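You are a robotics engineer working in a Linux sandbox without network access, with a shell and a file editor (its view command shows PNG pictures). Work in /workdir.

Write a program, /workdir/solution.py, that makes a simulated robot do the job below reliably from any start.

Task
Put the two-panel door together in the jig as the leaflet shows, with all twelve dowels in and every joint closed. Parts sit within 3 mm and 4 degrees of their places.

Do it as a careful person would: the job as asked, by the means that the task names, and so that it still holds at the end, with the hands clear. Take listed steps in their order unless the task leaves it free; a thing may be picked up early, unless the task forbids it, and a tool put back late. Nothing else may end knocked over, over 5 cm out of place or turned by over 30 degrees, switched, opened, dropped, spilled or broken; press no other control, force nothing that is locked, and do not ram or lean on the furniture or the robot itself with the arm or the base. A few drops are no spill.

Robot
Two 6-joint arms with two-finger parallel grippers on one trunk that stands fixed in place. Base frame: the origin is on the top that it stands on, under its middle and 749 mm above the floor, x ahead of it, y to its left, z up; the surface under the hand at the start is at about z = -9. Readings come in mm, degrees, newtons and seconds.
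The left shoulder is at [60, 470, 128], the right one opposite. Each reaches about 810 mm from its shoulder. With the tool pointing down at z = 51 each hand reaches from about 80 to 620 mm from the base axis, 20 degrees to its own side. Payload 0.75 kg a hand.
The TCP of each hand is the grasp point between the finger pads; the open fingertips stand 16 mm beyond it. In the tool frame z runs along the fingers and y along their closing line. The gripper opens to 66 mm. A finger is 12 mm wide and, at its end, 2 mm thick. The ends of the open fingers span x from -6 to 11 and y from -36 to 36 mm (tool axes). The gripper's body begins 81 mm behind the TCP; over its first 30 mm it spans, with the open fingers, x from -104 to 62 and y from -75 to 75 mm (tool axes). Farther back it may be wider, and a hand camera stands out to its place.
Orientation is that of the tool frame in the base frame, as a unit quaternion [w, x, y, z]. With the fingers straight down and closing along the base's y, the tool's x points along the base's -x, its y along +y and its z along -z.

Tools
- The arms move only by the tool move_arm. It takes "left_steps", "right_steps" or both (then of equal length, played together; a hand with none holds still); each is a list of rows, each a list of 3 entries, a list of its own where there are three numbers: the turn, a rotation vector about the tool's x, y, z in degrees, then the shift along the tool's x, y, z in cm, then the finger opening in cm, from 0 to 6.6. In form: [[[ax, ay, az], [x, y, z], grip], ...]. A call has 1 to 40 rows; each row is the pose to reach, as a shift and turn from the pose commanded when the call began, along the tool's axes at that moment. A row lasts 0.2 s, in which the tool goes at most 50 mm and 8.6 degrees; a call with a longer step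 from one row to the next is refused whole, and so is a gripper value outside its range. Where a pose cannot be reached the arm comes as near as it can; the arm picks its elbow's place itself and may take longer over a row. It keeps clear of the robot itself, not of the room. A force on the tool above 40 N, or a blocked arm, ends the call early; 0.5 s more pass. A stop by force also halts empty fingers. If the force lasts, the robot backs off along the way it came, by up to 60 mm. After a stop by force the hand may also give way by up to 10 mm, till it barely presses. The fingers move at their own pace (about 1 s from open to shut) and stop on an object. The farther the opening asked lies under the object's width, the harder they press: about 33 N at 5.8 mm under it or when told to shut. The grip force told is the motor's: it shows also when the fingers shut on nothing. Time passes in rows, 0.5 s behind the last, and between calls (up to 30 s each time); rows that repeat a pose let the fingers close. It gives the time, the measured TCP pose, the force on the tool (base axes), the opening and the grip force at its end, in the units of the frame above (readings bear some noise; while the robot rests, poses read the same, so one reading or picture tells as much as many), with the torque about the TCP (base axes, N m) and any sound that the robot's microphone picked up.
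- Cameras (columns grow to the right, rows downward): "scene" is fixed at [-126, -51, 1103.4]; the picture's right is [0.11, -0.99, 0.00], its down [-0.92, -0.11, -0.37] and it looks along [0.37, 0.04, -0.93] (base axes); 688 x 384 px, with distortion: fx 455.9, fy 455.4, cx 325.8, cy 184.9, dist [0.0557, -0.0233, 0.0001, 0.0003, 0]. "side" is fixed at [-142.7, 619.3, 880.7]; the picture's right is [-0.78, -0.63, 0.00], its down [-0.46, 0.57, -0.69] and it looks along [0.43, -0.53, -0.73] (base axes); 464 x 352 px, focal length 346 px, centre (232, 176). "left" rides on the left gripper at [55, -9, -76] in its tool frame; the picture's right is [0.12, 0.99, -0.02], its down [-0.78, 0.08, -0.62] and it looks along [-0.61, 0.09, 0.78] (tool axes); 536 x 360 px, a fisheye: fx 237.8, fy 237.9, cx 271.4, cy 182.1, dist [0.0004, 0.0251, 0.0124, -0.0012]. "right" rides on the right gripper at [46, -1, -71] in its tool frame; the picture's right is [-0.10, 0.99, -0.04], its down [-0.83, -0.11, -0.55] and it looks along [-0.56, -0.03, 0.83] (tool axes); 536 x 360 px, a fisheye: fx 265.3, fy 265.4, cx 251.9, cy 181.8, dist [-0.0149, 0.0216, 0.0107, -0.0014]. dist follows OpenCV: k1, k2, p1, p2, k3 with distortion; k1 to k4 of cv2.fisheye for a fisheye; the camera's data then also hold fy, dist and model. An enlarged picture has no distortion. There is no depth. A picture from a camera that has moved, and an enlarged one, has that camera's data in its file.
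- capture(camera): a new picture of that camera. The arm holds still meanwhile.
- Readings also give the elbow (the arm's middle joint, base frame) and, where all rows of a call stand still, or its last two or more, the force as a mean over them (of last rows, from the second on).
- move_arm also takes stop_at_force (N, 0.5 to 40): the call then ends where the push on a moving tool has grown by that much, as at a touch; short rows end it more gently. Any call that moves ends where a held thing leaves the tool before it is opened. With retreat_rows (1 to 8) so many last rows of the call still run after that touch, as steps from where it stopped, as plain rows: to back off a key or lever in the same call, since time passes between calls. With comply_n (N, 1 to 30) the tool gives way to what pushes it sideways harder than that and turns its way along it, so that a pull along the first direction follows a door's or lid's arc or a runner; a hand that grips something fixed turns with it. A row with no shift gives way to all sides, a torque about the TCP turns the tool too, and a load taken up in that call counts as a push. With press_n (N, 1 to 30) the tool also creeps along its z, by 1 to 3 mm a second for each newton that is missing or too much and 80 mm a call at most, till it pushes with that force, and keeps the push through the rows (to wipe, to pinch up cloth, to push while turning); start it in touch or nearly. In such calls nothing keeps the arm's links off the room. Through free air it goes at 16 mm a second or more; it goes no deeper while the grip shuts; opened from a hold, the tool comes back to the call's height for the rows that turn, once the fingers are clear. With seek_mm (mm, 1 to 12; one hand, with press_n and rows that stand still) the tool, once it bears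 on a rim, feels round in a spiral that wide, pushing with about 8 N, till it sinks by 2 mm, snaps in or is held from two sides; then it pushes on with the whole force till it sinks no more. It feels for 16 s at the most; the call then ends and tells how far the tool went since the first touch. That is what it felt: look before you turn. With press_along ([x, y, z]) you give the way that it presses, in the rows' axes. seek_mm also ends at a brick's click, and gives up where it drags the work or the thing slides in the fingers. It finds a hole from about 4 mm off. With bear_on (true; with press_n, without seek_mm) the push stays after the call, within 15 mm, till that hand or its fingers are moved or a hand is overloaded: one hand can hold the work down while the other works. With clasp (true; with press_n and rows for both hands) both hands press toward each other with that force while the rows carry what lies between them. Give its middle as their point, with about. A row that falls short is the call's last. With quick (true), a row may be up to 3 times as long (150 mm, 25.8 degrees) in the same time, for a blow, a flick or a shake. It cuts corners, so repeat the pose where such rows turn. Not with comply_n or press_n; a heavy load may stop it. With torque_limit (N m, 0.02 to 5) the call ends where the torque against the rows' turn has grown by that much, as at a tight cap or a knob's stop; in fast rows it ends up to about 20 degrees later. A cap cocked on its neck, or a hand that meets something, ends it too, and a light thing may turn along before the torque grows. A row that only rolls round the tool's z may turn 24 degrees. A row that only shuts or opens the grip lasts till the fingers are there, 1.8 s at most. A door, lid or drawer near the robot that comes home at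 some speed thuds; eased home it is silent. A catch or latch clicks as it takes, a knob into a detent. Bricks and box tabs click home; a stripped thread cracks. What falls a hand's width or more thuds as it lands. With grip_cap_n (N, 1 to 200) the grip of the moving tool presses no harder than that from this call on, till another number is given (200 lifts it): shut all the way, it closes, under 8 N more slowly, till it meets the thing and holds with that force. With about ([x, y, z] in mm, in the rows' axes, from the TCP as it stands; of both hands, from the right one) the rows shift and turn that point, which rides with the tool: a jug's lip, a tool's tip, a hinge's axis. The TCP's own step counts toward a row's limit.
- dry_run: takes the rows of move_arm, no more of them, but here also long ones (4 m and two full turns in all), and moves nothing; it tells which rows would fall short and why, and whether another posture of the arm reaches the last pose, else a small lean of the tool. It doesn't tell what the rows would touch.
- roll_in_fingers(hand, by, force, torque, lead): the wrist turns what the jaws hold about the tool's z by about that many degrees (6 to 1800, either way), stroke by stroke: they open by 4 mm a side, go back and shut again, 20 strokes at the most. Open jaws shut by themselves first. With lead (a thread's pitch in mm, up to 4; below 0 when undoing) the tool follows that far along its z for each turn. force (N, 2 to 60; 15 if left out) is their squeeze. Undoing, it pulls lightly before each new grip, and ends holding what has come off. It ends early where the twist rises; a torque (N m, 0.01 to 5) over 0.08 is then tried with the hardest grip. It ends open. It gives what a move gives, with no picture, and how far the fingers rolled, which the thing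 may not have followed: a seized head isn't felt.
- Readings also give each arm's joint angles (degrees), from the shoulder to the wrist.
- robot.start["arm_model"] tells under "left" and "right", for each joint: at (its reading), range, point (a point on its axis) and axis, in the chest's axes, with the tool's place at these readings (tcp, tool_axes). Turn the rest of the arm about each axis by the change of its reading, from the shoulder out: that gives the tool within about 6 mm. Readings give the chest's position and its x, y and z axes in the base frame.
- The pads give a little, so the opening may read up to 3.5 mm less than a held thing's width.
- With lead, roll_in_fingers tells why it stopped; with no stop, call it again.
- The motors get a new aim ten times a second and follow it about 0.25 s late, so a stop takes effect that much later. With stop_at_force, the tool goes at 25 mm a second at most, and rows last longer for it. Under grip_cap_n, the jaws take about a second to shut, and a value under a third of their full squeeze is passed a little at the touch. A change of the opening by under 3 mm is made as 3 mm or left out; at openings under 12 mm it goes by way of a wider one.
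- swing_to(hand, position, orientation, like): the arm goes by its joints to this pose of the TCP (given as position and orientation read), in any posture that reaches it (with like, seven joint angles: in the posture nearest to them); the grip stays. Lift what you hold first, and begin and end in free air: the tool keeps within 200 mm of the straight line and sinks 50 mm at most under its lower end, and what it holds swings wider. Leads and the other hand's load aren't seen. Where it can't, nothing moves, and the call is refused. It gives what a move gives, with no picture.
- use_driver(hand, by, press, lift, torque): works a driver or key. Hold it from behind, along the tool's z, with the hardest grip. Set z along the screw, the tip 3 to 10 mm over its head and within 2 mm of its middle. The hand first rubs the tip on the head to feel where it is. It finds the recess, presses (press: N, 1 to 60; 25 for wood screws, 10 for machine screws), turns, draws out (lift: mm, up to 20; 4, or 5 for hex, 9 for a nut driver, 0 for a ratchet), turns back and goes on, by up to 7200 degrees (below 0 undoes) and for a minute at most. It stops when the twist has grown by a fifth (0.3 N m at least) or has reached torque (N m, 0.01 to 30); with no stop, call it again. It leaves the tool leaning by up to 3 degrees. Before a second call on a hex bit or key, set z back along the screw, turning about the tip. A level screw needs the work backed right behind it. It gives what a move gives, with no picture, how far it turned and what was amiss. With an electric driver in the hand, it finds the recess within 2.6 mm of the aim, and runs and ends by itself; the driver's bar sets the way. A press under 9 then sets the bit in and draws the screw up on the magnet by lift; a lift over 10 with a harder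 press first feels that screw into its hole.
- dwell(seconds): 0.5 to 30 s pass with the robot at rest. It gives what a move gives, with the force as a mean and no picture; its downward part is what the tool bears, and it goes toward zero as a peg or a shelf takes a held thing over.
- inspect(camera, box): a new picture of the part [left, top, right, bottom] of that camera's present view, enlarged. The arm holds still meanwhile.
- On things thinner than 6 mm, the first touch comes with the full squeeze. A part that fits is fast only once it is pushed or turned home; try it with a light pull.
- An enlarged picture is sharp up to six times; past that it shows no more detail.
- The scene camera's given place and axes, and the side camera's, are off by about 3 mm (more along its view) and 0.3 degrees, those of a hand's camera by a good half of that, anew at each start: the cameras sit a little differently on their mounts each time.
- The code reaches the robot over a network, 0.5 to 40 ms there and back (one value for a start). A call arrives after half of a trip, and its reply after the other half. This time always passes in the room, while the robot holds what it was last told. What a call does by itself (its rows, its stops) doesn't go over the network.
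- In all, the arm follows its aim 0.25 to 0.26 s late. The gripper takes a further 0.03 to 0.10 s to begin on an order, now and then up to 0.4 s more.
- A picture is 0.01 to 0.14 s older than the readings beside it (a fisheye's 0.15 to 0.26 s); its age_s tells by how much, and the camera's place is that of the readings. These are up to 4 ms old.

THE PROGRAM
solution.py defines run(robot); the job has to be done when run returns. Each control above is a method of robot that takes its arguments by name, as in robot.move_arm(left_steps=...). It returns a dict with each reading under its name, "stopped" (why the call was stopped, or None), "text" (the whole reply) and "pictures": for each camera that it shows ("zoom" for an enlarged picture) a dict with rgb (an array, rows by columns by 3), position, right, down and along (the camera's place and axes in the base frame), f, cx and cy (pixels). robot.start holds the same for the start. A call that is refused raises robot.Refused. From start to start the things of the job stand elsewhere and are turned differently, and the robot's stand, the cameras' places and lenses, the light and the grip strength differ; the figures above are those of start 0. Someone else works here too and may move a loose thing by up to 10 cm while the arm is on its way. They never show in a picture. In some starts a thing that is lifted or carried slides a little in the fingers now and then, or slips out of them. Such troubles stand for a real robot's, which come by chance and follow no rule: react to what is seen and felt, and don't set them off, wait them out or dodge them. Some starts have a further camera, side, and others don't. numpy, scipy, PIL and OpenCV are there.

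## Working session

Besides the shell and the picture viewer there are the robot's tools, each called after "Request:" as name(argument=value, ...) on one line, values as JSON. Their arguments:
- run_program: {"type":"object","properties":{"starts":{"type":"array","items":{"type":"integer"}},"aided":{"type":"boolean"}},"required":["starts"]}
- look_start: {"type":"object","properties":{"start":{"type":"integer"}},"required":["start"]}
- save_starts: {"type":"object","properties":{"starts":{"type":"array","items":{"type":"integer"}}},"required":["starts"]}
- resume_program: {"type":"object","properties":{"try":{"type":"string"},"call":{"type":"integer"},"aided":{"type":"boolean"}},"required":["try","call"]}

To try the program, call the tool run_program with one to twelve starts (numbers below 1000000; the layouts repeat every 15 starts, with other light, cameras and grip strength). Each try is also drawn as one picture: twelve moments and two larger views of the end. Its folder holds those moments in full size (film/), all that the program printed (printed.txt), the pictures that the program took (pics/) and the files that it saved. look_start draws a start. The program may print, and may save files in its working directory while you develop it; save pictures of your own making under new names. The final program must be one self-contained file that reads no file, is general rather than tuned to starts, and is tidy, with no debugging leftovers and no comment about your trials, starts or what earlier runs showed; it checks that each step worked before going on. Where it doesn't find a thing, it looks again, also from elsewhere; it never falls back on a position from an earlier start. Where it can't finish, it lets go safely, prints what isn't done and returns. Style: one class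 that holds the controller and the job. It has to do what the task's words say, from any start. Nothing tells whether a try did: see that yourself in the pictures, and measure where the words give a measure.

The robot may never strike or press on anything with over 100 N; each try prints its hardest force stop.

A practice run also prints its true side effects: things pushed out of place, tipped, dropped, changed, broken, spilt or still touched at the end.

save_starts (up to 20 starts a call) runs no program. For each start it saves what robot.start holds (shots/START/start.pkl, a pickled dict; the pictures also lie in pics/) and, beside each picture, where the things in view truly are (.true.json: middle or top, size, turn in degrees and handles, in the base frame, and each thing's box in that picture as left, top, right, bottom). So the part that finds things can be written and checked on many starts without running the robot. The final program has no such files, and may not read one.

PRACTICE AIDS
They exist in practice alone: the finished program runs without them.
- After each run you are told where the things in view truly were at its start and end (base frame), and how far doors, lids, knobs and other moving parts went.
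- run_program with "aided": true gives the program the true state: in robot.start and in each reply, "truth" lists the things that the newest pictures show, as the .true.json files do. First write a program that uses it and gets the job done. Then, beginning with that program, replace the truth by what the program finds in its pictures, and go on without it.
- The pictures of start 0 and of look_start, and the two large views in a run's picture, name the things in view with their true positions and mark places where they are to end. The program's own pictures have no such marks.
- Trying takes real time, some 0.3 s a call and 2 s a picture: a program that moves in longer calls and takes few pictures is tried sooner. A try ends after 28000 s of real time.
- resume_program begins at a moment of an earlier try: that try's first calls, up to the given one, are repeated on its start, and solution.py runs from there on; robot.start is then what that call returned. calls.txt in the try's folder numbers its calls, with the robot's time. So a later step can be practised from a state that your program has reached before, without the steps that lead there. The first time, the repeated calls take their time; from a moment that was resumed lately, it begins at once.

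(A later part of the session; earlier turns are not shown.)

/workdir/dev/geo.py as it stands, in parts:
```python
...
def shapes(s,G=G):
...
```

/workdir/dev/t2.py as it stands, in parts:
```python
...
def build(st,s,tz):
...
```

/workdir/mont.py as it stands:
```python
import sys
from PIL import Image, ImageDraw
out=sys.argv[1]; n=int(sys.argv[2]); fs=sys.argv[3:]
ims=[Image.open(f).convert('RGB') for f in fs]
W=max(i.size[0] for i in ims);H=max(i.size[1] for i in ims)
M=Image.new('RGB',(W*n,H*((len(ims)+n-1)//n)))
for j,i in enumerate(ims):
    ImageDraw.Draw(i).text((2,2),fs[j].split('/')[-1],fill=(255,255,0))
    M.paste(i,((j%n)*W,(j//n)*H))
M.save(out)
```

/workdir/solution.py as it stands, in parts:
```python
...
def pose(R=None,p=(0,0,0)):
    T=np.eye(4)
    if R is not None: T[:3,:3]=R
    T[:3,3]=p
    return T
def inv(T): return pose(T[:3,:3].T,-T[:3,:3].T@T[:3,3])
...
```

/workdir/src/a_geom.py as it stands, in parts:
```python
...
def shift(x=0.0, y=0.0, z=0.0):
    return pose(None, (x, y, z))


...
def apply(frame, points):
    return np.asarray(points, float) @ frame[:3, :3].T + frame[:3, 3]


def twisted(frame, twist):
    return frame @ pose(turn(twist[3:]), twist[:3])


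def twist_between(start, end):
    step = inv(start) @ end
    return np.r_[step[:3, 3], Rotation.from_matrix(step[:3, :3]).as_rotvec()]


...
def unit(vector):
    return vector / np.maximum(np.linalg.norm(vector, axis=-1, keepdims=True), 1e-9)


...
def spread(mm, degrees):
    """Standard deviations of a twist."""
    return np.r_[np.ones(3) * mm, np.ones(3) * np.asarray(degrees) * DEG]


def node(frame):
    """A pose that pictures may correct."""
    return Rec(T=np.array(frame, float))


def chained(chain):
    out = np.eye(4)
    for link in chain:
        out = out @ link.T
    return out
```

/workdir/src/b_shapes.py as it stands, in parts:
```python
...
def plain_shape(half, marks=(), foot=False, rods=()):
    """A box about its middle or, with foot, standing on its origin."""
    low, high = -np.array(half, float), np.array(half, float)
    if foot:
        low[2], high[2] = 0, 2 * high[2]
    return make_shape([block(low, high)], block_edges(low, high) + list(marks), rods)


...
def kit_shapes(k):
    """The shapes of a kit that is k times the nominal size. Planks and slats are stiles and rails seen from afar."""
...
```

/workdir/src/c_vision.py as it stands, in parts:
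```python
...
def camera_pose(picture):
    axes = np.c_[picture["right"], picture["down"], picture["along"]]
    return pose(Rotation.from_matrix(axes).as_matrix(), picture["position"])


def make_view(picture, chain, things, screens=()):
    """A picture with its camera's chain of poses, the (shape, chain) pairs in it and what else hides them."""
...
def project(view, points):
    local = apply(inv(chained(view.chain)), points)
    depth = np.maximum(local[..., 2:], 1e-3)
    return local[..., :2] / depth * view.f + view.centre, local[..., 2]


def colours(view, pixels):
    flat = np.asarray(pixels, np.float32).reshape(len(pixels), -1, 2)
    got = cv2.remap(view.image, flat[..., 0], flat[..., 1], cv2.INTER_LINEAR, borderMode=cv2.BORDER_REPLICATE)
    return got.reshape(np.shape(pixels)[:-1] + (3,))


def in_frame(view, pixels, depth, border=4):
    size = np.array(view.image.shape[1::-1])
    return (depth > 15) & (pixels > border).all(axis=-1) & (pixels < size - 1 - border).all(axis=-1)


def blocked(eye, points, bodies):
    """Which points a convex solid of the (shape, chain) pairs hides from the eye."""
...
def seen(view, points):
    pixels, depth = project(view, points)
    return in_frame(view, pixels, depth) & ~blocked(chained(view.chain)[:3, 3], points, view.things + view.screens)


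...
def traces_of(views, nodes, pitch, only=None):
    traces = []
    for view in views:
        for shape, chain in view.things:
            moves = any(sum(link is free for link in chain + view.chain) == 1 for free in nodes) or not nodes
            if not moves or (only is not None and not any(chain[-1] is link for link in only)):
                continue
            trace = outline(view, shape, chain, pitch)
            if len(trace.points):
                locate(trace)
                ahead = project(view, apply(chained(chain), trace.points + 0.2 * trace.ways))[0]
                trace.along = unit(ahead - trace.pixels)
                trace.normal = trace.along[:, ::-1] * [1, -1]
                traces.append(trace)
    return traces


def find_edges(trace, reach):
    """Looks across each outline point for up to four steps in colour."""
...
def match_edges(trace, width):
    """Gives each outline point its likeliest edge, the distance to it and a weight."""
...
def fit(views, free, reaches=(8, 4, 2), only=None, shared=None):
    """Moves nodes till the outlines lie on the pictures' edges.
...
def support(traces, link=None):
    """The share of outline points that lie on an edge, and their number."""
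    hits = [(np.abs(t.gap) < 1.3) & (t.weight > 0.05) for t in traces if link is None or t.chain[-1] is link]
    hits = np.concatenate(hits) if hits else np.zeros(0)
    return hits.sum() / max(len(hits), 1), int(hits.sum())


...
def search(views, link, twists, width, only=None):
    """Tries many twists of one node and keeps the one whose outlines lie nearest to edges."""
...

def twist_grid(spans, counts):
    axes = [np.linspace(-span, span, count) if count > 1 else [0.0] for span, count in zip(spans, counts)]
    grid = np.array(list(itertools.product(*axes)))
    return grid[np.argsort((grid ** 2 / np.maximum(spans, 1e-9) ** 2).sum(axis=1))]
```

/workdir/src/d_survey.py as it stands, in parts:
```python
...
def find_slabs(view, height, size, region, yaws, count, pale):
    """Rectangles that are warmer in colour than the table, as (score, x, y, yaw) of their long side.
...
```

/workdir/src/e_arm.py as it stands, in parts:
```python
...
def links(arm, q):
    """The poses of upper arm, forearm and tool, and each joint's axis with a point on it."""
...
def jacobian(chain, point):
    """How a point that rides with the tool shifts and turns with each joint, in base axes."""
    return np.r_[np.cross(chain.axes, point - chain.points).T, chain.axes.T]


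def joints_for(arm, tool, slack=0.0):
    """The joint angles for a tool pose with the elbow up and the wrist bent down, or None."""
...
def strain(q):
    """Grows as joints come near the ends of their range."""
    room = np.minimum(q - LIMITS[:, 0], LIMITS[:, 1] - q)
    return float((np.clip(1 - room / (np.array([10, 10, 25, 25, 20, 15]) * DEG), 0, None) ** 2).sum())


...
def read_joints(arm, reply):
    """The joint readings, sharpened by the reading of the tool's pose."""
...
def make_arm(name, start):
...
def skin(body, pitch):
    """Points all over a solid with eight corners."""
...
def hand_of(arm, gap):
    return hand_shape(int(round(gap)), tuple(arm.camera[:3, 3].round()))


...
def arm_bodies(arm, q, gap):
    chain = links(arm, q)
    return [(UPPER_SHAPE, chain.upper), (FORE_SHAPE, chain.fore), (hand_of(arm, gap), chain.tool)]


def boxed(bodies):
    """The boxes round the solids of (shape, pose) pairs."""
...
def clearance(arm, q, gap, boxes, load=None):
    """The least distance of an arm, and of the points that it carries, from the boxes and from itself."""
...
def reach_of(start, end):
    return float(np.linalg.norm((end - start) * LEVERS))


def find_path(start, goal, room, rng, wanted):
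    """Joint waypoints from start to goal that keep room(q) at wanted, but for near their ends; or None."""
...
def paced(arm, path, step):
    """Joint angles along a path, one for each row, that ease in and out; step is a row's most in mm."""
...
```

```bash
cd /workdir && cat >> src/d_survey.py <<'EOF'
def find_leaflet(view, height):
    """The middle of the white sheet's foot edge, the way in which it leans back, and its width; or None."""
    grid = np.stack(np.meshgrid(np.arange(400, 800, 3.0), np.arange(-150, 650, 3.0)), axis=-1)
    pixels, depth = project(view, np.dstack([grid, np.full(grid.shape[:2], height)]))
    pale = colours(view, pixels).min(axis=2) * in_frame(view, pixels, depth, 0)
    mask = cv2.morphologyEx(np.uint8(pale > 0.8 * np.percentile(pale, 96)), cv2.MORPH_OPEN, np.ones((3, 3)))
    outlines = cv2.findContours(mask, cv2.RETR_EXTERNAL, cv2.CHAIN_APPROX_SIMPLE)[0]
    if not outlines:
        return None
    hull = cv2.approxPolyDP(cv2.convexHull(max(outlines, key=cv2.contourArea)), 2, True)[:, 0]
    corners = grid[hull[:, 1], hull[:, 0]]
    start, end = max(zip(corners, np.roll(corners, 1, axis=0)), key=lambda side: side[1][1] - side[0][1])
    return np.r_[(start + end) / 2, height], np.arctan2(start[0] - end[0], end[1] - start[1]), np.linalg.norm(end - start)


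def resting_spread(frame, level, height, tilt, yaw):
    """A spread in a thing's own axes that tells level directions from the upright one."""
    up = frame[2, :3] ** 2
    return spread(level + (height - level) * up, tilt + (yaw - tilt) * up)


def groove_evidence(views, part, shape, side):
    """How strongly the middle of a long narrow face differs from its lips, and how well that face was seen."""
    long = int(shape.half.argmax())
    along, outward = np.eye(3)[long], np.eye(3)[2 - long] * side
    stations = np.r_[np.linspace(-0.75, -0.15, 15), np.linspace(0.15, 0.75, 15)]
    middles = (stations[:, None] * along + outward) * shape.half
    points = apply(part.T, middles[:, None] + np.linspace(-0.72, 0.72, 13)[:, None] * EY * shape.half)
    marks, weights = [0.0], [1e-6]
    for view in views:
        pixels = project(view, points)[0]
        widths = np.linalg.norm(pixels[:, -1] - pixels[:, 0], axis=1)
        ahead = unit(project(view, points[:, 0] + part.T[:3, long])[0] - pixels[:, 0])
        widths *= np.sqrt(np.clip(1 - (unit(pixels[:, -1] - pixels[:, 0]) * ahead).sum(axis=1) ** 2, 0, 1))
        shown = seen(view, points[:, 0]) & seen(view, points[:, -1]) & (widths > 5)
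        if shown.any():
            light = np.log(colours(view, pixels[shown]).mean(axis=2) + 5)
            rims = np.minimum(np.maximum.accumulate(light, axis=1), np.maximum.accumulate(light[:, ::-1], axis=1)[:, ::-1])
            ridges = np.maximum(np.minimum.accumulate(light, axis=1), np.minimum.accumulate(light[:, ::-1], axis=1)[:, ::-1])
            marks += list(np.maximum(rims - light, light - ridges).max(axis=1))
            weights += list(np.minimum(widths[shown], 14) - 5)
    return np.average(marks, weights=weights), sum(weights)


EOF
cat > src/f_job.py <<'EOF'
# ---------------------------------------------------------------- the job

# Joint angles of the right arm in degrees; the left arm takes their mirror image.
PARKED = (8, -45, 90, 0, 100, 0)
STOCKTAKING = [(84, 0, 121, -40, 54, 120), (56, 42, 49, 6, 106, 144), (50, -16, 114, 41, 51, 69),
               (56, 47, 42, 22, 80, 46), (85, -6, 125, -67, 44, -61), (80, 21, 86, -41, 87, -78),
               (48, 35, 68, 38, 63, -124)]
WEIGHTS = dict(stile=1.1, rail=0.5, twin=0.5, panel=0.75, dowel=0.0)


class DoorBuilder:
    """Drives both arms, keeps track of the parts and builds the door. A step that fails raises RuntimeError."""

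    def __init__(self, robot):
        self.robot = robot
        self.rng = np.random.default_rng(1)
        self.arms = [make_arm(name, robot.start) for name in ("left", "right")]
        self.left, self.right = self.arms
        self.overhead = {key: value for key, value in robot.start["pictures"]["scene"].items() if key != "rgb"}
        self.overhead["size"] = np.array(robot.start["pictures"]["scene"]["rgb"].shape[1::-1])
        self.scene = node(camera_pose(self.overhead))
        self.scale, self.shapes = 1.0, kit_shapes(1.0)
        self.table, self.parts, self.room = -5.0, [], []
        self.jig = self.tray = None
        self.read(robot.start)
        self.furnish(0.0, [(plain_shape((150, 170, 100)), shift(430, -370, 95))])

    # ------------------------------------------------------------ what is where

    def other(self, arm):
        return self.right if arm is self.left else self.left

    def add(self, kind, frame):
        self.parts.append(Rec(kind=kind, T=np.array(frame), holder=None, placed=False))
        return self.parts[-1]

    def loose(self, *kinds):
        return [part for part in self.parts if part.kind in kinds and not part.placed]

    @staticmethod
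    def chain_of(part):
        return [part.holder.tool, part] if part.holder else [part]

    def where(self, part):
        return chained(self.chain_of(part))

    def furnish(self, yaw, extras):
        """Lists what the arms must keep off: table, camera pole, their own feet and the wall beside the right foot."""
        wall = pose(rz(yaw), self.right.shoulder) @ shift(0, -102 - 100 * abs(np.sin(yaw)) - 200, 0)
        self.room = [(plain_shape((900, 900, 50)), shift(300, 0, self.table - 50)),
                     (plain_shape((30, 30, 900)), shift()), (plain_shape((50, 50, 40)), shift()),
                     (plain_shape((130, 130, 100)), shift(0, 0, 820)),
                     (plain_shape((900, 200, 900)), wall), (plain_shape((900, 200, 900)), shift(300, 860, 0)),
                     (plain_shape((200, 900, 900)), shift(890, 0, 0))] + extras
        for arm in self.arms:
            self.room += [(plain_shape((150, 102, 14)), shift(*arm.shoulder * [0, 1, 0] + [12, 0, 6])),
                          (plain_shape((72, 72, 80)), shift(*arm.shoulder * [1, 1, 0] + [0, 0, 70]))]

    def obstacles(self, arm, skip=(), extra=(), alone=False):
        """The boxes that an arm must keep off; with alone, those of the other arm and its load are left out."""
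        bodies = [(self.shapes[part.kind], self.where(part)) for part in self.parts
                  if part.holder is not arm and not (alone and part.holder) and not any(part is s for s in skip)]
        if not alone:
            bodies += arm_bodies(self.other(arm), self.other(arm).q, self.other(arm).gap)
        return boxed(self.room + bodies + list(extra))

    def load_points(self, part, in_hand):
        return apply(in_hand, skin(self.shapes[part.kind].solids[0], 18))

    # ------------------------------------------------------------ moving

    def read(self, reply):
        for arm in self.arms:
            arm.read = read_joints(arm, reply)
            arm.gap = reply[arm.name + "_finger_gap"]
            arm.force = np.array(reply.get(arm.name + "_mean force", reply[arm.name + "_ft_force"]))
        self.apply_offsets()

    def apply_offsets(self):
        for arm in self.arms:
            arm.q = arm.read + arm.offsets
            arm.tool = node(links(arm, arm.q).tool)

    def anchor(self, arm, rise=0.0):
        """Gives the arm a pose in base coordinates, so that the pose which later rows build on is known."""
        chain = links(arm, arm.read)
        arm.aim = joints_for(arm, shift(z=rise) @ chain.tool, 0.3)
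        arm.aim = (arm.read if arm.aim is None else arm.aim) - sag(chain)
        tool = links(arm, arm.aim).tool
        like = np.insert(arm.aim * arm.signs / DEG, 2, 0).tolist()
        self.read(self.robot.swing_to(hand=arm.name, position=tool[:3, 3].tolist(), like=like,
                                      orientation=np.roll(Rotation.from_matrix(tool[:3, :3]).as_quat(), 1).tolist()))

    def aims(self, arm, path):
        """What to ask of the soft joints so that they follow a path: against weight, friction and their lag."""
        out, before = [], arm.q
        for q, after in zip(path, list(path[1:]) + [path[-1]]):
            chain = links(arm, q)
            droop = sag(chain)
            if arm.held:
                rates = jacobian(chain, apply(chain.tool, arm.held.T[:3, 3]))
                droop -= rates[2] * WEIGHTS[arm.held.kind] / STIFFNESS
            arm.heading = np.clip(arm.heading + (q - before) / (0.06 * DEG), -1, 1)
            out.append(q - arm.offsets - droop + arm.heading * DEAD_BAND + EXTRA_LAG * (after - q) / 0.2)
            before = q
        return out

    def play(self, *plans, **options):
        """Sends (arm, aims) plans as rows. Gives the reason if the robot stopped them early."""
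        length = max(len(aims) for _, aims in plans)
        for first in range(0, length, 40):
            steps, last = {}, {}
            for arm, aims in plans:
                batch = [aims[min(row, len(aims) - 1)] for row in range(first, min(first + 40, length))]
                twists = [twist_between(links(arm, arm.aim).tool, links(arm, aim).tool) for aim in batch]
                steps[arm.name + "_steps"] = [[(t[3:] / DEG).tolist(), (t[:3] / 10).tolist(), arm.grip / 10] for t in twists]
                last[arm.name] = batch[-1]
            reply = self.robot.move_arm(**steps, **options)
            self.read(reply)
            for arm, _ in plans:
                arm.aim = arm.read if reply["stopped"] else last[arm.name]
            if reply["stopped"]:
                return reply["stopped"]
        return None

    def follow(self, arm, path, step):
        rows = paced(arm, path, step)
        stopped = self.play((arm, self.aims(arm, rows + rows[-1:])))
        if stopped:
            raise RuntimeError(f"the {arm.name} arm was stopped: {stopped}")

    def route(self, arm, goal, alone=False):
        boxes = self.obstacles(arm, alone=alone)
        load = self.load_points(arm.held, arm.held.T) if arm.held else None
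        for wanted in (22, 10):
            path = find_path(arm.q, goal, lambda q: clearance(arm, q, arm.gap, boxes, load), self.rng, wanted)
            if path:
                return path
        raise RuntimeError(f"the {arm.name} arm has no free way")

    def travel(self, arm, goal):
        """Takes an arm to these joint angles round all that is known; the other arm gives way if it must."""
        if reach_of(arm.q, goal) < 4:
            return
        partner = self.other(arm)
        load = self.load_points(arm.held, arm.held.T) if arm.held else None
        if not partner.held and clearance(arm, goal, arm.gap, boxed(arm_bodies(partner, partner.q, partner.gap)), load) < 10:
            self.park(partner)
        self.follow(arm, self.route(arm, goal), 28 if arm.held else 36)

    @staticmethod
    def mirrored(arm, degrees):
        return np.array(degrees) * DEG * arm.signs

    def park(self, arm):
        goal = self.mirrored(arm, PARKED)
        if reach_of(arm.q, goal) > 30:
            self.follow(arm, self.route(arm, goal), 36)

    # ------------------------------------------------------------ looking

    def zoom(self, camera, lens, pixels, least):
        middle = (pixels.min(axis=0) + pixels.max(axis=0)) / 2
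        half = np.maximum(pixels.max(axis=0) - middle, least / 2)
        middle = np.clip(middle, 10, lens["size"] - 10)
        box = np.r_[np.maximum(middle - half, 0), np.minimum(middle + half, lens["size"])]
        return self.robot.inspect(camera=camera, box=[int(edge) for edge in box])["pictures"]["zoom"]

    def staged(self, view):
        view.things = [(self.shapes[part.kind], [view.tools[part.holder.name], part] if part.holder else [part])
                       for part in self.parts]
        return view

    def view_of(self, picture, chain, owner=None):
        screens = []
        for arm in self.arms:
            hand = hand_of(arm, arm.gap)
            screens.append((hand.fingers if arm is owner else hand, [arm.tool]))
            screens += [(shape, [node(frame)]) for shape, frame in arm_bodies(arm, arm.q, arm.gap)[:2]]
        view = make_view(picture, chain, [], screens)
        view.arm, view.tools = owner, {arm.name: arm.tool for arm in self.arms}
        return self.staged(view)

    def overview(self, points):
        """An enlarged picture of these points from the scene camera."""
        local = apply(inv(self.scene.T), points)
        pixels = local[:, :2] / local[:, 2:] * self.overhead["f"] + [self.overhead["cx"], self.overhead["cy"]]
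        return self.view_of(self.zoom("scene", self.overhead, pixels, 64), [self.scene])

    def look(self, arm, points, least=150):
        """An enlarged picture of these points from a hand's camera."""
        local = apply(inv(arm.tool.T @ arm.camera), points)
        angles = np.arctan2(np.linalg.norm(local[:, :2], axis=1), local[:, 2])[:, None]
        pixels = unit(local[:, :2]) * angles * arm.lens["f"] + [arm.lens["cx"], arm.lens["cy"]]
        picture = self.zoom(arm.name, arm.lens, pixels, least)
        lens = inv(links(arm, arm.read).tool) @ camera_pose(picture)
        view = self.view_of(picture, [arm.tool, node(twisted(np.eye(4), arm.mount) @ lens)], arm)
        view.read, view.lens = arm.read, lens
        return view

    def look_ahead(self, arm):
        ahead = [(x, y, 100) for x in (-5, -110) for y in (-95, 95)]
        return self.look(arm, apply(arm.tool.T, arm.camera[:3, 3] + ahead))

    def viewpoint(self, arm, points, ways, ranges, extra=(), hiding=()):
        """The best joint angles from which a free hand sees the points, or None.

        ways lists (direction toward the camera, cost); the hand keeps off the extra bodies and looks past hiding.
        """
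        middle, options = points.mean(axis=0), []
        for (way, cost), (rank, distance) in itertools.product(ways, enumerate(ranges)):
            level = unit(np.cross(way, EZ))
            for roll in np.arange(8) * np.pi / 4:
                axes = np.c_[np.cross(level, -way), level, -way] @ rz(roll) @ ry(13 * DEG)
                q = joints_for(arm, pose(axes, middle + way * distance - axes @ arm.camera[:3, 3]))
                if q is not None:
                    options.append((cost + 0.4 * rank + strain(q) + reach_of(arm.q, q) / 1500, q))
        boxes = self.obstacles(arm, extra=extra)
        partner = self.other(arm)
        bodies = [(self.shapes[part.kind], self.where(part)) for part in self.parts] + list(hiding)
        bodies = [(shape, [node(frame)]) for shape, frame in bodies + arm_bodies(partner, partner.q, partner.gap)]
        best = (np.inf, None)
        for cost, q in sorted(options, key=lambda option: option[0]):
            if cost > best[0]:
                break
            if clearance(arm, q, arm.gap, boxes) > 16:
                cost += 3 * blocked(apply(links(arm, q).tool, arm.camera[:3, 3]), points, bodies).mean()
                best = min(best, (cost, q), key=lambda option: option[0])
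        return best[1]

    def visit(self, arm, points, bearing, rise, ranges, extra=(), least=150):
        """Looks at points with a free hand from about this bearing and height angle (degrees)."""
        ways = [(rz((bearing + a) * DEG) @ ry(-np.clip(rise + b, -5, 85) * DEG) @ EX, (a / 40) ** 2 + (b / 25) ** 2)
                for a in range(-45, 46, 15) for b in (-12, 0, 12, 24)]
        q = self.viewpoint(arm, points, ways, ranges, extra)
        if q is None:
            return []
        self.travel(arm, q)
        return [self.look(arm, points, least)]

    def corners(self, parts, grow=0.0):
        points = np.concatenate([apply(self.where(part), self.shapes[part.kind].solids[0].corners) for part in parts])
        return points + unit(points - points.mean(axis=0)) * grow

    # ------------------------------------------------------------ taking stock

    def area(self, x_from, x_to, y_from, y_to, height=0.0):
        return np.array(list(itertools.product((x_from, x_to), (y_from, y_to), (self.table, self.table + height))))

    def resize(self, scale, views):
        self.scale, self.shapes = scale, kit_shapes(scale)
        for view in views:
            self.staged(view)

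    def find_kit(self):
        """Finds jig, parts and leaflet in pictures of the scene camera."""
        wide = self.overview(self.area(110, 640, -500, 560))
        searches = [("jig", 6, (425, 66), (220, 400, -110, 110), np.arange(76, 105, 1.5), 1, 0),
                    ("stock", 15, (180, 64), (130, 400, -480, -220), np.arange(75, 106, 3), 1, 0),
                    ("plank", 14, (384, 40), (80, 520, -170, 170), np.arange(60, 121, 1.5), 2, 1),
                    ("slat", 19, (173, 40), (180, 450, 150, 560), np.arange(-36, 37, 3), 3, 1)]
        self.parts = []
        for kind, height, size, region, yaws, count, pale in searches:
            slabs = find_slabs(wide, self.table + height, size, region, yaws * DEG, count, pale)
            if len(slabs) < count:
                raise RuntimeError("not all of the kit can be seen")
            for _, x, y, yaw in slabs:
                lying = rz(yaw + (kind == "slat") * np.pi / 2) @ rx(np.pi / 2)
                self.add(kind, pose(lying, (x, y, self.table + height - 5.5)) if pale else pose(rz(yaw), (x, y, self.table)))
        self.jig, self.tray = self.parts[:2]
        views = [self.overview(self.corners(self.loose(*kinds), 20)) for kinds in (("jig", "plank"), ("slat",))]
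        views.append(self.overview(self.area(self.tray.T[0, 3] - 50, 540, *self.tray.T[1, 3] + [-120, 120], 190)))
        trials, guesses = [], [part.T for part in self.parts]
        for scale in np.arange(0.9, 1.07, 0.01):
            self.resize(scale, views)
            for part, guess in zip(self.parts, guesses):
                part.T = guess
                search(views, part, twist_grid(resting_spread(guess, 8, 0, 0, 2), 2.0, 1 * DEG), 2)
            result = fit(views, [(part, resting_spread(part.T, 3, 0, 0, 1)) for part in self.parts], (3, 2))
            trials.append((support(result.traces)[0], scale, [part.T for part in self.parts]))
        _, scale, frames = max(trials, key=lambda trial: trial[0])
        for part, frame in zip(self.parts, frames):
            part.T = frame
        self.resize(scale, views)
        self.find_panels(views[2])
        leaflet = find_leaflet(wide, self.table)
        if leaflet is None:
            raise RuntimeError("the leaflet cannot be seen")
        foot, yaw, width = leaflet
        self.leaflet = (plain_shape((100, max(width, 450) / 2 + 15, 170)), pose(rz(yaw) @ ry(18 * DEG), foot) @ shift(85, 0, 150))
        self.furnish(np.arctan2(-self.jig.T[0, 0], self.jig.T[1, 0]), [self.leaflet])
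        return views

    def find_panels(self, view):
        axes = self.jig.T[:3, :3]
        guess = pose(axes, (self.tray.T[0, 3] + 165, self.tray.T[1, 3], self.table + 100 * self.scale))
        rack = self.add("rack", guess @ shift(z=-100 * self.scale))
        best = (-1.0, None, None)
        for spacing, lean in itertools.product(range(56, 73, 4), (-2 * DEG, 2 * DEG)):
            pair = [node(pose(rx(lean), (0, side * spacing / 2, 100 * self.scale))) for side in (-1, 1)]
            view.things = [(self.shapes["panel"], [rack, link]) for link in pair]
            rack.T = guess @ shift(z=-100 * self.scale)
            search([view], rack, twist_grid(spread([60, 75, 0], 0), 3.0, 1), 3)
            search([view], rack, twist_grid(spread([8, 8, 0], 0), 1.0, 1), 2)
            result = fit([view], [(link, spread([2, 3, 1], [2, 0.2, 0.5])) for link in pair], (4, 3, 2))
            best = max(best, (support(result.traces)[0], rack.T, pair), key=lambda trial: trial[0])
        rack.T = best[1]
        for link in best[2]:
            self.add("panel", rack.T @ link.T)
        self.staged(view)

    def take_stock(self):
        """Finds the kit, then looks at it with both hands to learn how far their joint readings are off."""
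        for arm in self.arms:
            self.anchor(arm, 30)
        for arm in self.arms:
            self.park(arm)
        overviews = self.find_kit()
        views = []
        for arm in self.arms:
            for degrees in STOCKTAKING:
                q = self.mirrored(arm, degrees)
                if clearance(arm, q, arm.gap, self.obstacles(arm)) > 20:
                    self.travel(arm, q)
                    views.append(self.look_ahead(arm))
            self.park(arm)
        for view in views:
            link = node(np.eye(4))
            view.chain.append(link)
            search([view], link, twist_grid(spread(0, [10, 10, 8]), 1, np.array([0.85, 0.85, 2]) * DEG), 4)
            search([view], link, twist_grid(spread(10, [3, 3, 1.5]), [10, 10, 5], np.array([0.75, 0.75, 1.5]) * DEG), 2.5)
            view.support = support(fit([view], [(link, spread(20, 5))], (5, 3, 2)).traces)[0]
            view.chain[0].T = chained(view.chain) @ inv(view.chain[1].T)
            view.chain.pop()
        self.calibrate([view for view in views if view.support > 0.55], overviews, (6, 4, 3))
        self.calibrate(views, overviews, (6, 4, 3, 2))
        slats = self.corners(self.loose("slat"), 10)
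        views += self.visit(self.left, slats, 100, 45, (230, 280))
        views += self.visit(self.left, slats, -100, 45, (230, 280))
        views += self.visit(self.right, self.corners([self.tray], 20), 120, 55, (220, 270))
        views += self.visit(self.right, self.corners(self.loose("panel"), 15), 120, 40, (300, 350))
        for reaches in ((8, 5, 3, 2), (3, 2)):
            self.calibrate(views, overviews, reaches)
        self.table = self.jig.T[2, 3]
        self.furnish(np.arctan2(-self.jig.T[0, 0], self.jig.T[1, 0]), [self.leaflet])
        return views, overviews

    def calibrate(self, views, overviews, reaches):
        """Fits joint offsets, camera mounts, the kit's size and all its places to the pictures at once."""
        sizes = np.r_[np.array([1, 1, 1, 3, 3, 3]) * DEG, spread(1.7, 0.17)]
        chains = [links(view.arm, view.read + view.arm.offsets) for view in views]
        free = [(view.chain[0], spread(0.25, 0.06), chain.tool) for view, chain in zip(views, chains)]
        free.append((self.scene, spread([4, 4, 8], 0.35), camera_pose(self.overhead)))
        free += [(part, resting_spread(part.T, 12, 8, 0.02 if part.kind in ("jig", "stock", "rack") else 2, 2))
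                 for part in self.parts]
        shared = np.zeros((len(free), 6, 25))
        for rows, view, chain in zip(shared, views, chains):
            rates = np.kron(np.eye(2), chain.tool[:3, :3].T) @ jacobian(chain, chain.tool[:3, 3])
            first = 12 * (view.arm is self.right)
            rows[:, first:first + 12] = np.c_[rates, np.eye(6)] * sizes
        for rows, view in zip(shared, views + overviews[:1]):
            rows[:3, 24] = -0.015 * view.chain[0].T[:3, :3].T @ chained(view.chain)[:3, 3]
        result = fit(views + overviews, free, reaches, shared=shared.reshape(-1, 25))
        for arm, errors in zip(self.arms, result.sources[:24].reshape(2, 12) * sizes):
            arm.offsets, arm.mount = arm.offsets + errors[:6], arm.mount + errors[6:]
        growth = 1 + 0.015 * result.sources[24]
        for link in self.parts + [self.scene]:
            link.T = pose(link.T[:3, :3], link.T[:3, 3] * growth)
        self.scale *= growth
        self.apply_offsets()
        return result
EOF
python3 - <<'EOF'
s=open('/workdir/src/c_vision.py').read()
a=s.index('def twist_grid')
s=s[:a]+'''def twist_grid(spans, mm, angle):
    """All twists within the spans in steps of mm and angle, the small ones first."""
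    steps = np.r_[np.ones(3) * mm, np.ones(3) * angle]
    grid = np.array(list(itertools.product(*[np.arange(-count, count + 1) for count in np.round(spans / steps)])))
    return grid[np.argsort((grid ** 2).sum(axis=1))] * steps


'''
open('/workdir/src/c_vision.py','w').write(s)
s=open('/workdir/src/f_job.py').read()
s=s.replace('''        self.calibrate([view for view in views if view.support > 0.55], overviews, (6, 4, 3))
''','''        self.calibrate(views, overviews, (6, 4, 3), [view for view in views if view.support > 0.55])
''')
s=s.replace("def calibrate(self, views, overviews, reaches):","def calibrate(self, views, overviews, reaches, trusted=None):")
s=s.replace("fit(views + overviews, free, reaches, shared","fit((trusted or views) + overviews, free, reaches, shared")
s=s.replace('''        self.scale *= growth
''','''        for view in views:
            view.chain[0].T = links(view.arm, view.read + view.arm.offsets).tool
            view.chain[1].T = twisted(np.eye(4), view.arm.mount) @ view.lens
        self.resize(self.scale * growth, views + overviews)
''')
open('/workdir/src/f_job.py','w').write(s)
EOF
cat > dev/tail_common.py <<'EOF'

# ---- development harness
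import pickle, time, os, traceback, sys
np.set_printoptions(precision=2,suppress=True,linewidth=200)
def draw(view,k=1,traces=None):
    if traces is None:
        traces=traces_of([view],[],8)
        for t in traces: find_edges(t,3); match_edges(t,1.5)
    im=cv2.resize(view.image.clip(0,255).astype(np.uint8),None,fx=k,fy=k,interpolation=cv2.INTER_CUBIC)[...,::-1].copy()
    for t in traces:
        if t.view is view:
            for p,g,w in zip(t.pixels,t.gap,t.weight):
                cv2.circle(im,tuple((((p+.5)*k-.5)*16).round().astype(int)),16,(0,255,0) if abs(g)<1.3 and w>.05 else (0,0,255),-1,cv2.LINE_AA,4)
    return im
def eul(T): return np.r_[T[:3,3],Rotation.from_matrix(T[:3,:3]).as_euler('ZYX',degrees=True)]
def tw(t): return t/spread(1,1)
class Proxy:
    def __init__(s,robot,n=0,keep=False): s.r=robot; s.n=n; s.start=robot.start; s.Refused=robot.Refused; s.log=[] if keep else None; s.t=0; s.truth=robot.start.get('truth')
    def __getattr__(s,name):
        f=getattr(s.r,name)
        def call(**kw):
            r=f(**kw); s.n+=1; s.t=r.get('t',s.t); s.truth=r.get('truth',s.truth); s.last=r
            if s.log is not None: s.log.append((name,kw,r))
            extra=[l for l in r['text'].split('\n') if any(w in l.lower() for w in('sound','heard','click','thud','short','stopp','microph'))]
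            if extra: print('   #%d'%s.n,' | '.join(extra)[:260])
            return r
        return call
class Replay:
    Refused=ValueError
    def __init__(s,fn): d=pickle.load(open(fn,'rb')); s.start=d['start']; s.log=d['log']; s.i=0
    def __getattr__(s,name):
        def call(**kw):
            n,k,r=s.log[s.i]; s.i+=1; assert n==name,(n,name); return r
        return call
EOF
cat > dev/tail_stock.py <<'EOF'
def run(robot):
    p=Proxy(robot,keep=True); b=DoorBuilder(p); t0=time.process_time()
    try:
        views,ov=b.take_stock()
        print('s %.3f table %.1f cpu %.0f'%(b.scale,b.table,time.process_time()-t0),np.array([getattr(v,'support',0) for v in views]))
        for i,v in enumerate(ov+views): cv2.imwrite('v%02d.jpg'%i,draw(v))
    except Exception: traceback.print_exc(file=sys.stdout)
    pickle.dump(dict(start=robot.start,log=p.log),open('log.pkl','wb'))
EOF
cat > dev/build.sh <<'EOF'
#!/bin/bash
cd /workdir; cat src/[a-y]*.py dev/tail_common.py dev/tail_$1.py > solution.py; shift; for l in "$@"; do echo "$l" >> solution.py; done; python3 -m py_compile solution.py
EOF
chmod +x dev/build.sh; dev/build.sh stock
```

```text
(no output)
```

Request:
run_program(starts=[0], aided=true)

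```text
start 0: the program ran to its end; ended at 130 s after 47 calls; force stops 0; side effects: none; picture: runs/010_start0/film.png
truly, at the start (base frame, mm): door stile middle [368.0, -67.0, -1.0], turned -94.0 degrees; door stile middle [250.0, 0.0, 0.0], turned -94.0 degrees; single-grooved rail middle [347.0, 327.0, 5.0], turned 88.0 degrees; twin-grooved rail middle [324.0, 249.0, 5.0], turned 86.0 degrees; single-grooved rail middle [357.0, 397.0, 5.0], turned -89.0 degrees; door panel middle [354.0, -377.0, 84.0], turned -94.0 degrees; door panel middle [414.0, -381.0, 84.0], turned -94.0 degrees; fluted dowel middle [223.0, -297.0, 12.0], turned -94.0 degrees; fluted dowel middle [221.0, -325.0, 12.0], turned -94.0 degrees; fluted dowel middle [219.0, -353.0, 12.0], turned -94.0 degrees; fluted dowel middle [217.0, -381.0, 12.0], turned -94.0 degrees; fluted dowel middle [215.0, -409.0, 12.0], turned -94.0 degrees; fluted dowel middle [213.0, -436.0, 12.0], turned -94.0 degrees; fluted dowel middle [255.0, -299.0, 12.0], turned -94.0 degrees; fluted dowel middle [253.0, -327.0, 12.0], turned -94.0 degrees; fluted dowel middle [251.0, -355.0, 12.0], turned -94.0 degrees
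truly, at the end (base frame, mm): door stile middle [368.0, -67.0, -1.0], turned -94.0 degrees; door stile middle [250.0, 0.0, 0.0], turned -94.0 degrees; single-grooved rail middle [347.0, 327.0, 5.0], turned 88.0 degrees; twin-grooved rail middle [324.0, 249.0, 5.0], turned 86.0 degrees; single-grooved rail middle [357.0, 397.0, 5.0], turned -89.0 degrees; door panel middle [354.0, -377.0, 84.0], turned -94.0 degrees; door panel middle [414.0, -381.0, 84.0], turned -94.0 degrees; fluted dowel middle [223.0, -297.0, 12.0], turned -94.0 degrees; fluted dowel middle [221.0, -325.0, 12.0], turned -94.0 degrees; fluted dowel middle [219.0, -353.0, 12.0], turned -94.0 degrees; fluted dowel middle [217.0, -381.0, 12.0], turned -94.0 degrees; fluted dowel middle [215.0, -409.0, 12.0], turned -94.0 degrees; fluted dowel middle [213.0, -436.0, 12.0], turned -94.0 degrees; fluted dowel middle [255.0, -299.0, 12.0], turned -94.0 degrees; fluted dowel middle [253.0, -327.0, 12.0], turned -94.0 degrees; fluted dowel middle [251.0, -355.0, 12.0], turned -94.0 degrees
s 0.932 table -9.1 cpu 14 [0.85 0.88 0.85 0.8  0.71 0.89 0.68 0.84 0.81 0.88 0.81 0.75 0.8  0.   0.   0.   0.  ]
```

```bash
cd /workdir
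python3 mont.py /tmp/a.png 3 runs/010_start0/v0[0-2].jpg runs/010_start0/v1[6-9].jpg runs/010_start0/v0[79].jpg
```

```text
(no output)
```

View /tmp/a.png

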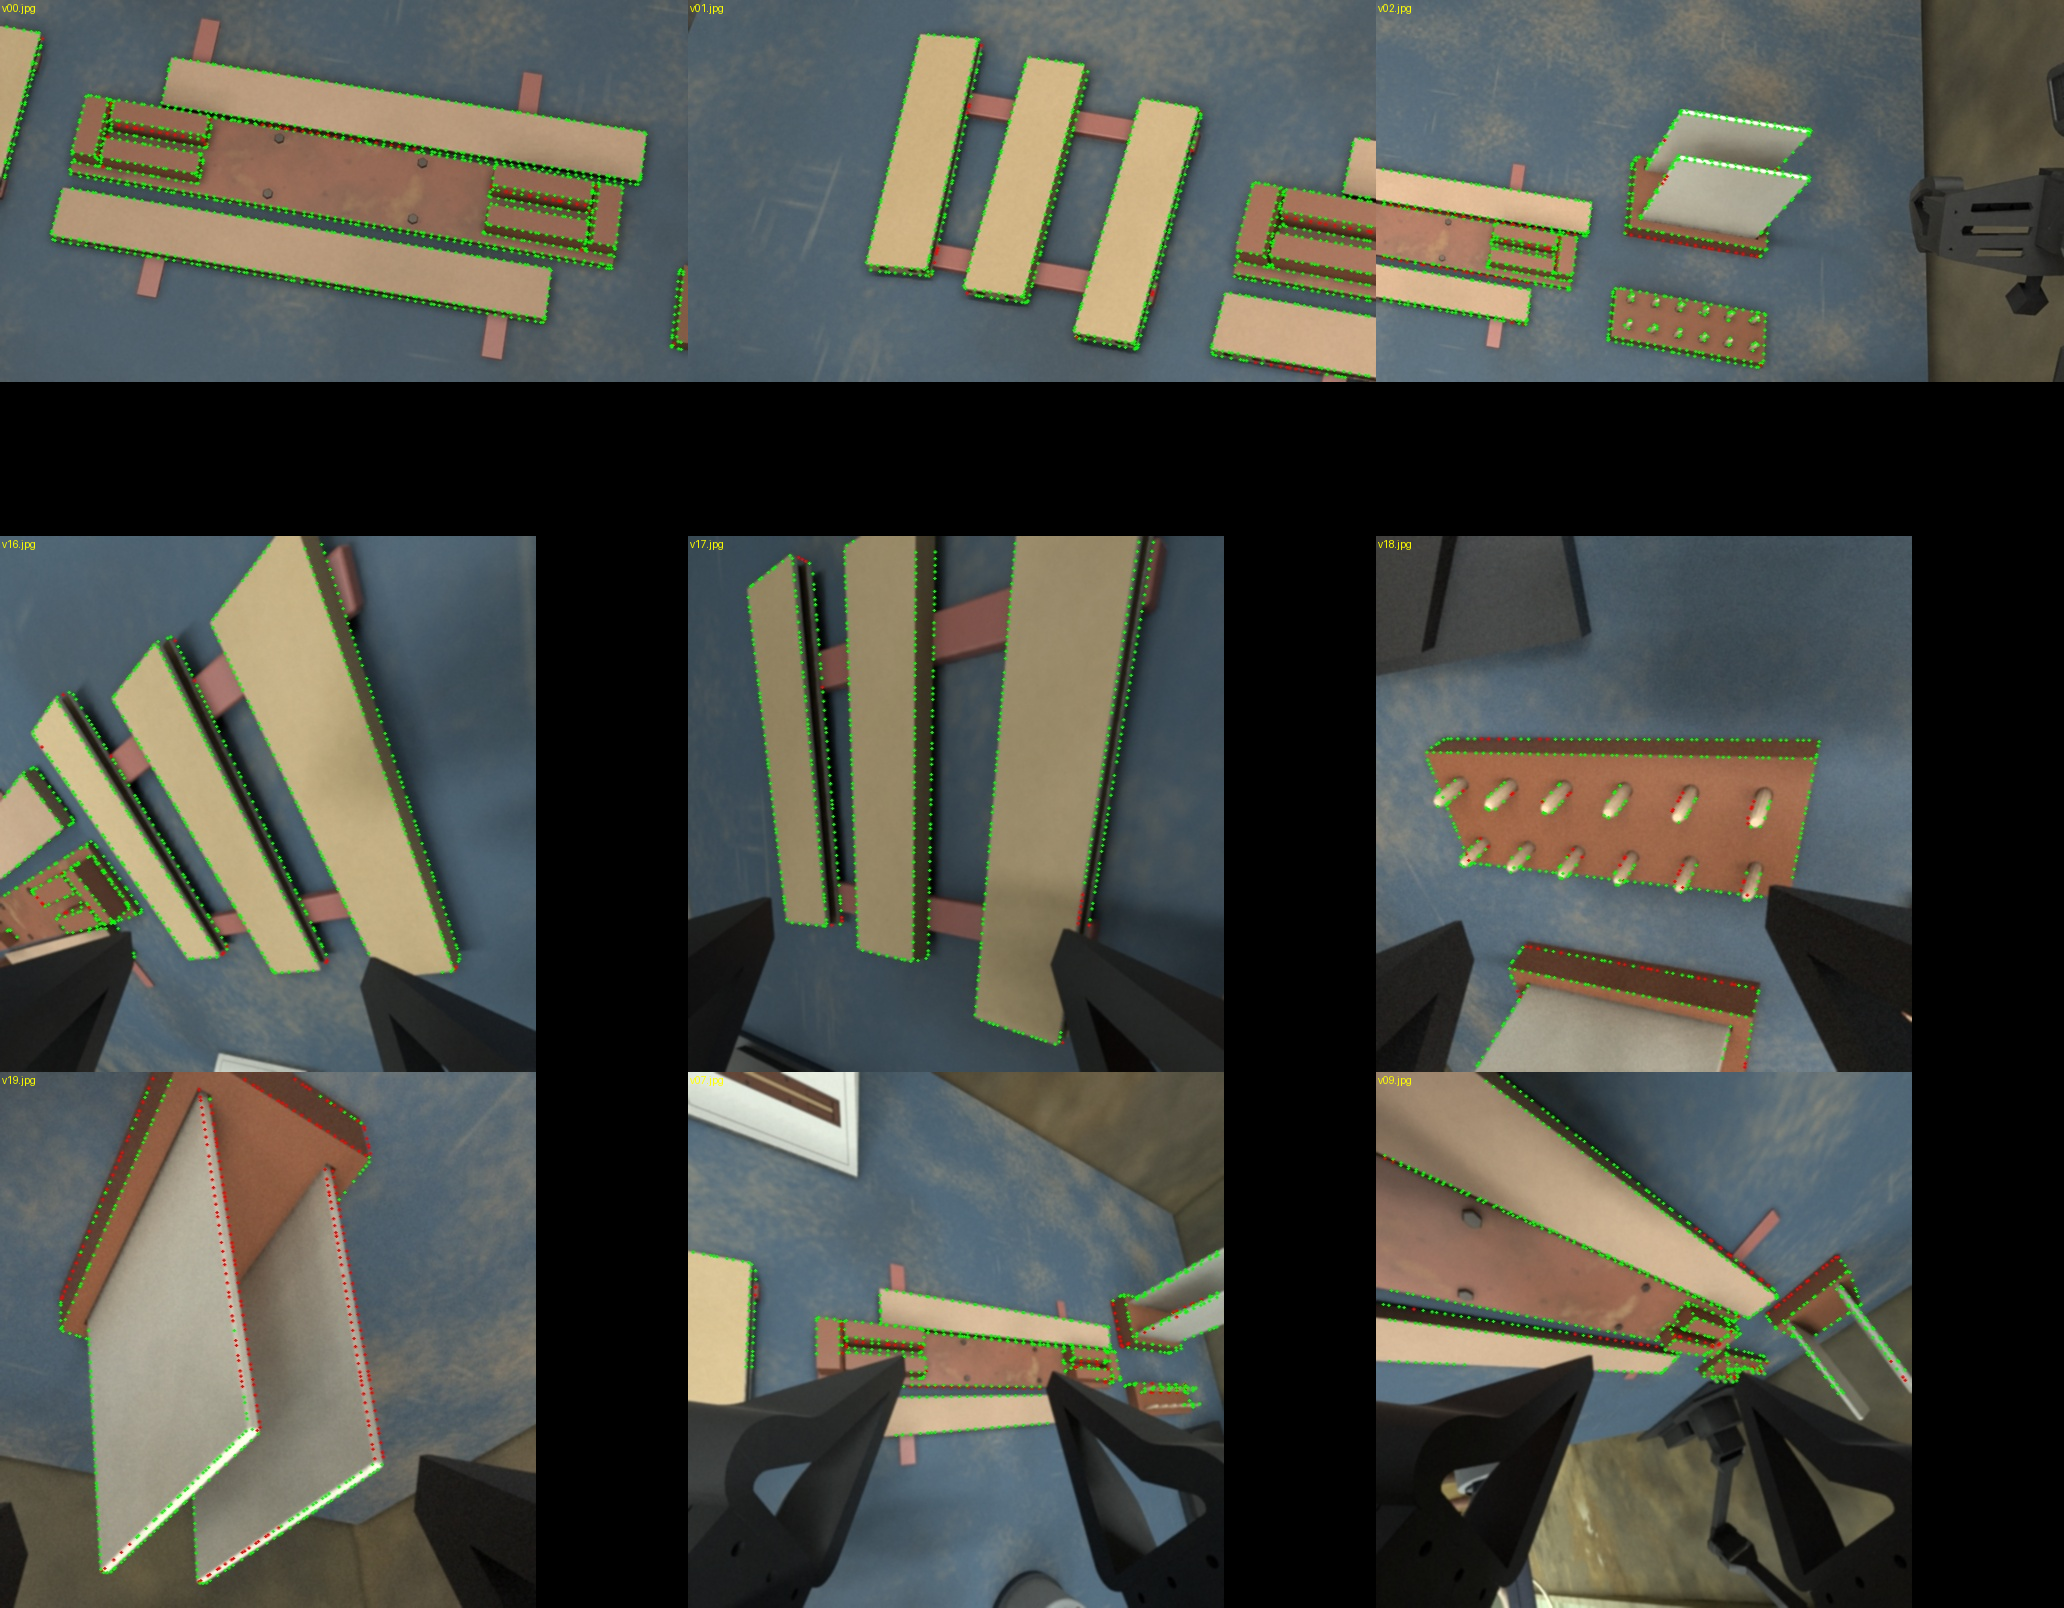

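```bash
cd /workdir && cat > dev/lib.py <<'EOF'
import glob,pickle,time,sys
for _f in sorted(glob.glob('/workdir/src/[a-y]*.py'))+['/workdir/dev/tail_common.py']: exec(compile(open(_f).read(),_f,'exec'))
EOF
cat > /tmp/t.py <<'EOF'
exec(open('/workdir/dev/lib.py').read())
b=DoorBuilder(Replay('runs/010_start0/log.pkl')); views,ov=b.take_stock()
for p in b.parts: print(p.kind,eul(p.T),[np.array(groove_evidence(views,p,b.shapes[p.kind],s)) for s in(-1,1)] if p.kind in('plank','slat') else '')
for a in b.arms: print(a.offsets/DEG,tw(a.mount))
print(eul(b.leaflet[1]))
def score(kind,half):
    b.shapes[kind]=plain_shape(np.array(half)*b.scale,foot=kind=='rack'); V=[b.staged(v) for v in views+ov]; P=b.loose(kind)
    r=fit(V,[(p,resting_spread(p.T,2,2*(kind!='rack'),.5*(kind!='rack'),.5)) for p in P],(4,3,2)); return sum(t.weight.sum() for t in r.traces)/sum(len(t.weight) for t in r.traces)
b.loose('rack')[0].T[2,3]=b.table
for kind,half in(('rack',[85.5,50,12]),('panel',[72.5,2.5,94])):
    for st in (.5,.25):
        for i in range(3):
            c=[half[i]+d*st for d in range(-3,4)]; half[i]=max(c,key=lambda x:score(kind,half[:i]+[x]+half[i+1:]))
    print(kind,half,score(kind,half),[eul(p.T) for p in b.loose(kind)])
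v=views[-1]; cv2.imwrite('/tmp/a.png',np.hstack([cv2.resize(v.image[268:,60:400].clip(0,255).astype(np.uint8)[...,::-1],None,fx=3,fy=3,interpolation=cv2.INTER_CUBIC),draw(v,3)[804:,180:1200]]))
EOF
python3 /tmp/t.py; python3 - <<'EOF'
import json,glob,numpy as np
R=[]
for st in range(15):
    T=[t for f in glob.glob(f'/workdir/shots/{st}/pics/*.true.json') for t in json.load(open(f))['things']]
    g=lambda n:[t for t in T if n in t['name']][0]
    s=g('stile')['size'][0]/400; R.append(np.r_[g('stile')['size'],g('rail')['size'],g('panel')['size'],g('dowel')['size']]/s)
print(np.mean(R,0).round(2))
EOF
```

```text
jig [311.82 -26.45  -9.06  86.34  -0.04   0.  ] 
stock [ 234.67 -367.26   -9.05   86.22    0.03   -0.01] 
plank [246.98   0.69  -0.06  86.82  -0.02  90.01] [array([  0.62, 134.9 ]), array([ 0.03, 62.38])]
plank [365.54 -64.87  -1.06  86.92   0.07  83.19] [array([0., 0.]), array([ 0.01, 33.89])]
slat [350.86 398.73   4.94  91.69  -0.61  90.05] [array([  1.4 , 349.55]), array([  0.01, 137.91])]
slat [319.35 249.92   4.61  86.41  -1.5   90.13] [array([  0.85, 156.4 ]), array([  1.08, 159.35])]
slat [341.16 328.4    4.92  88.32  -0.43  90.15] [array([  0.02, 312.26]), array([  0.93, 165.62])]
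rack [ 384.72 -377.56   -4.72   86.32   -0.03    0.  ] 
panel [ 414.52 -378.91   83.35   86.8    -0.05   -1.56] 
panel [ 354.61 -374.92   83.47   86.68   -0.15    1.96] 
[ 1.4   0.18 -0.4  -2.25  2.69 -0.47] [ 0.79 -0.88 -2.09 -0.05  0.04 -0.  ]
[ 0.49  0.08  0.23 -0.28 -0.62  0.79] [ 1.44  2.81 -1.04  0.05  0.09  0.  ]
[694.63 267.05 111.39  -5.39  18.     0.  ]
rack [85.0, 50.25, 14.25] 0.7466377564356421 [array([ 384.67, -377.43,   -9.06,   86.31,   -0.03,    0.  ])]
panel [71.25, 2.5, 93.0] 0.7572745712646693 [array([ 414.17, -378.76,   84.4 ,   86.17,    0.25,   -1.82]), array([ 354.46, -374.97,   84.54,   86.23,    0.19,    1.72])]
[400.    12.07  41.9   41.9   12.07 180.09 144.92   5.21 188.     6.25
   6.25  35.1 ]
```

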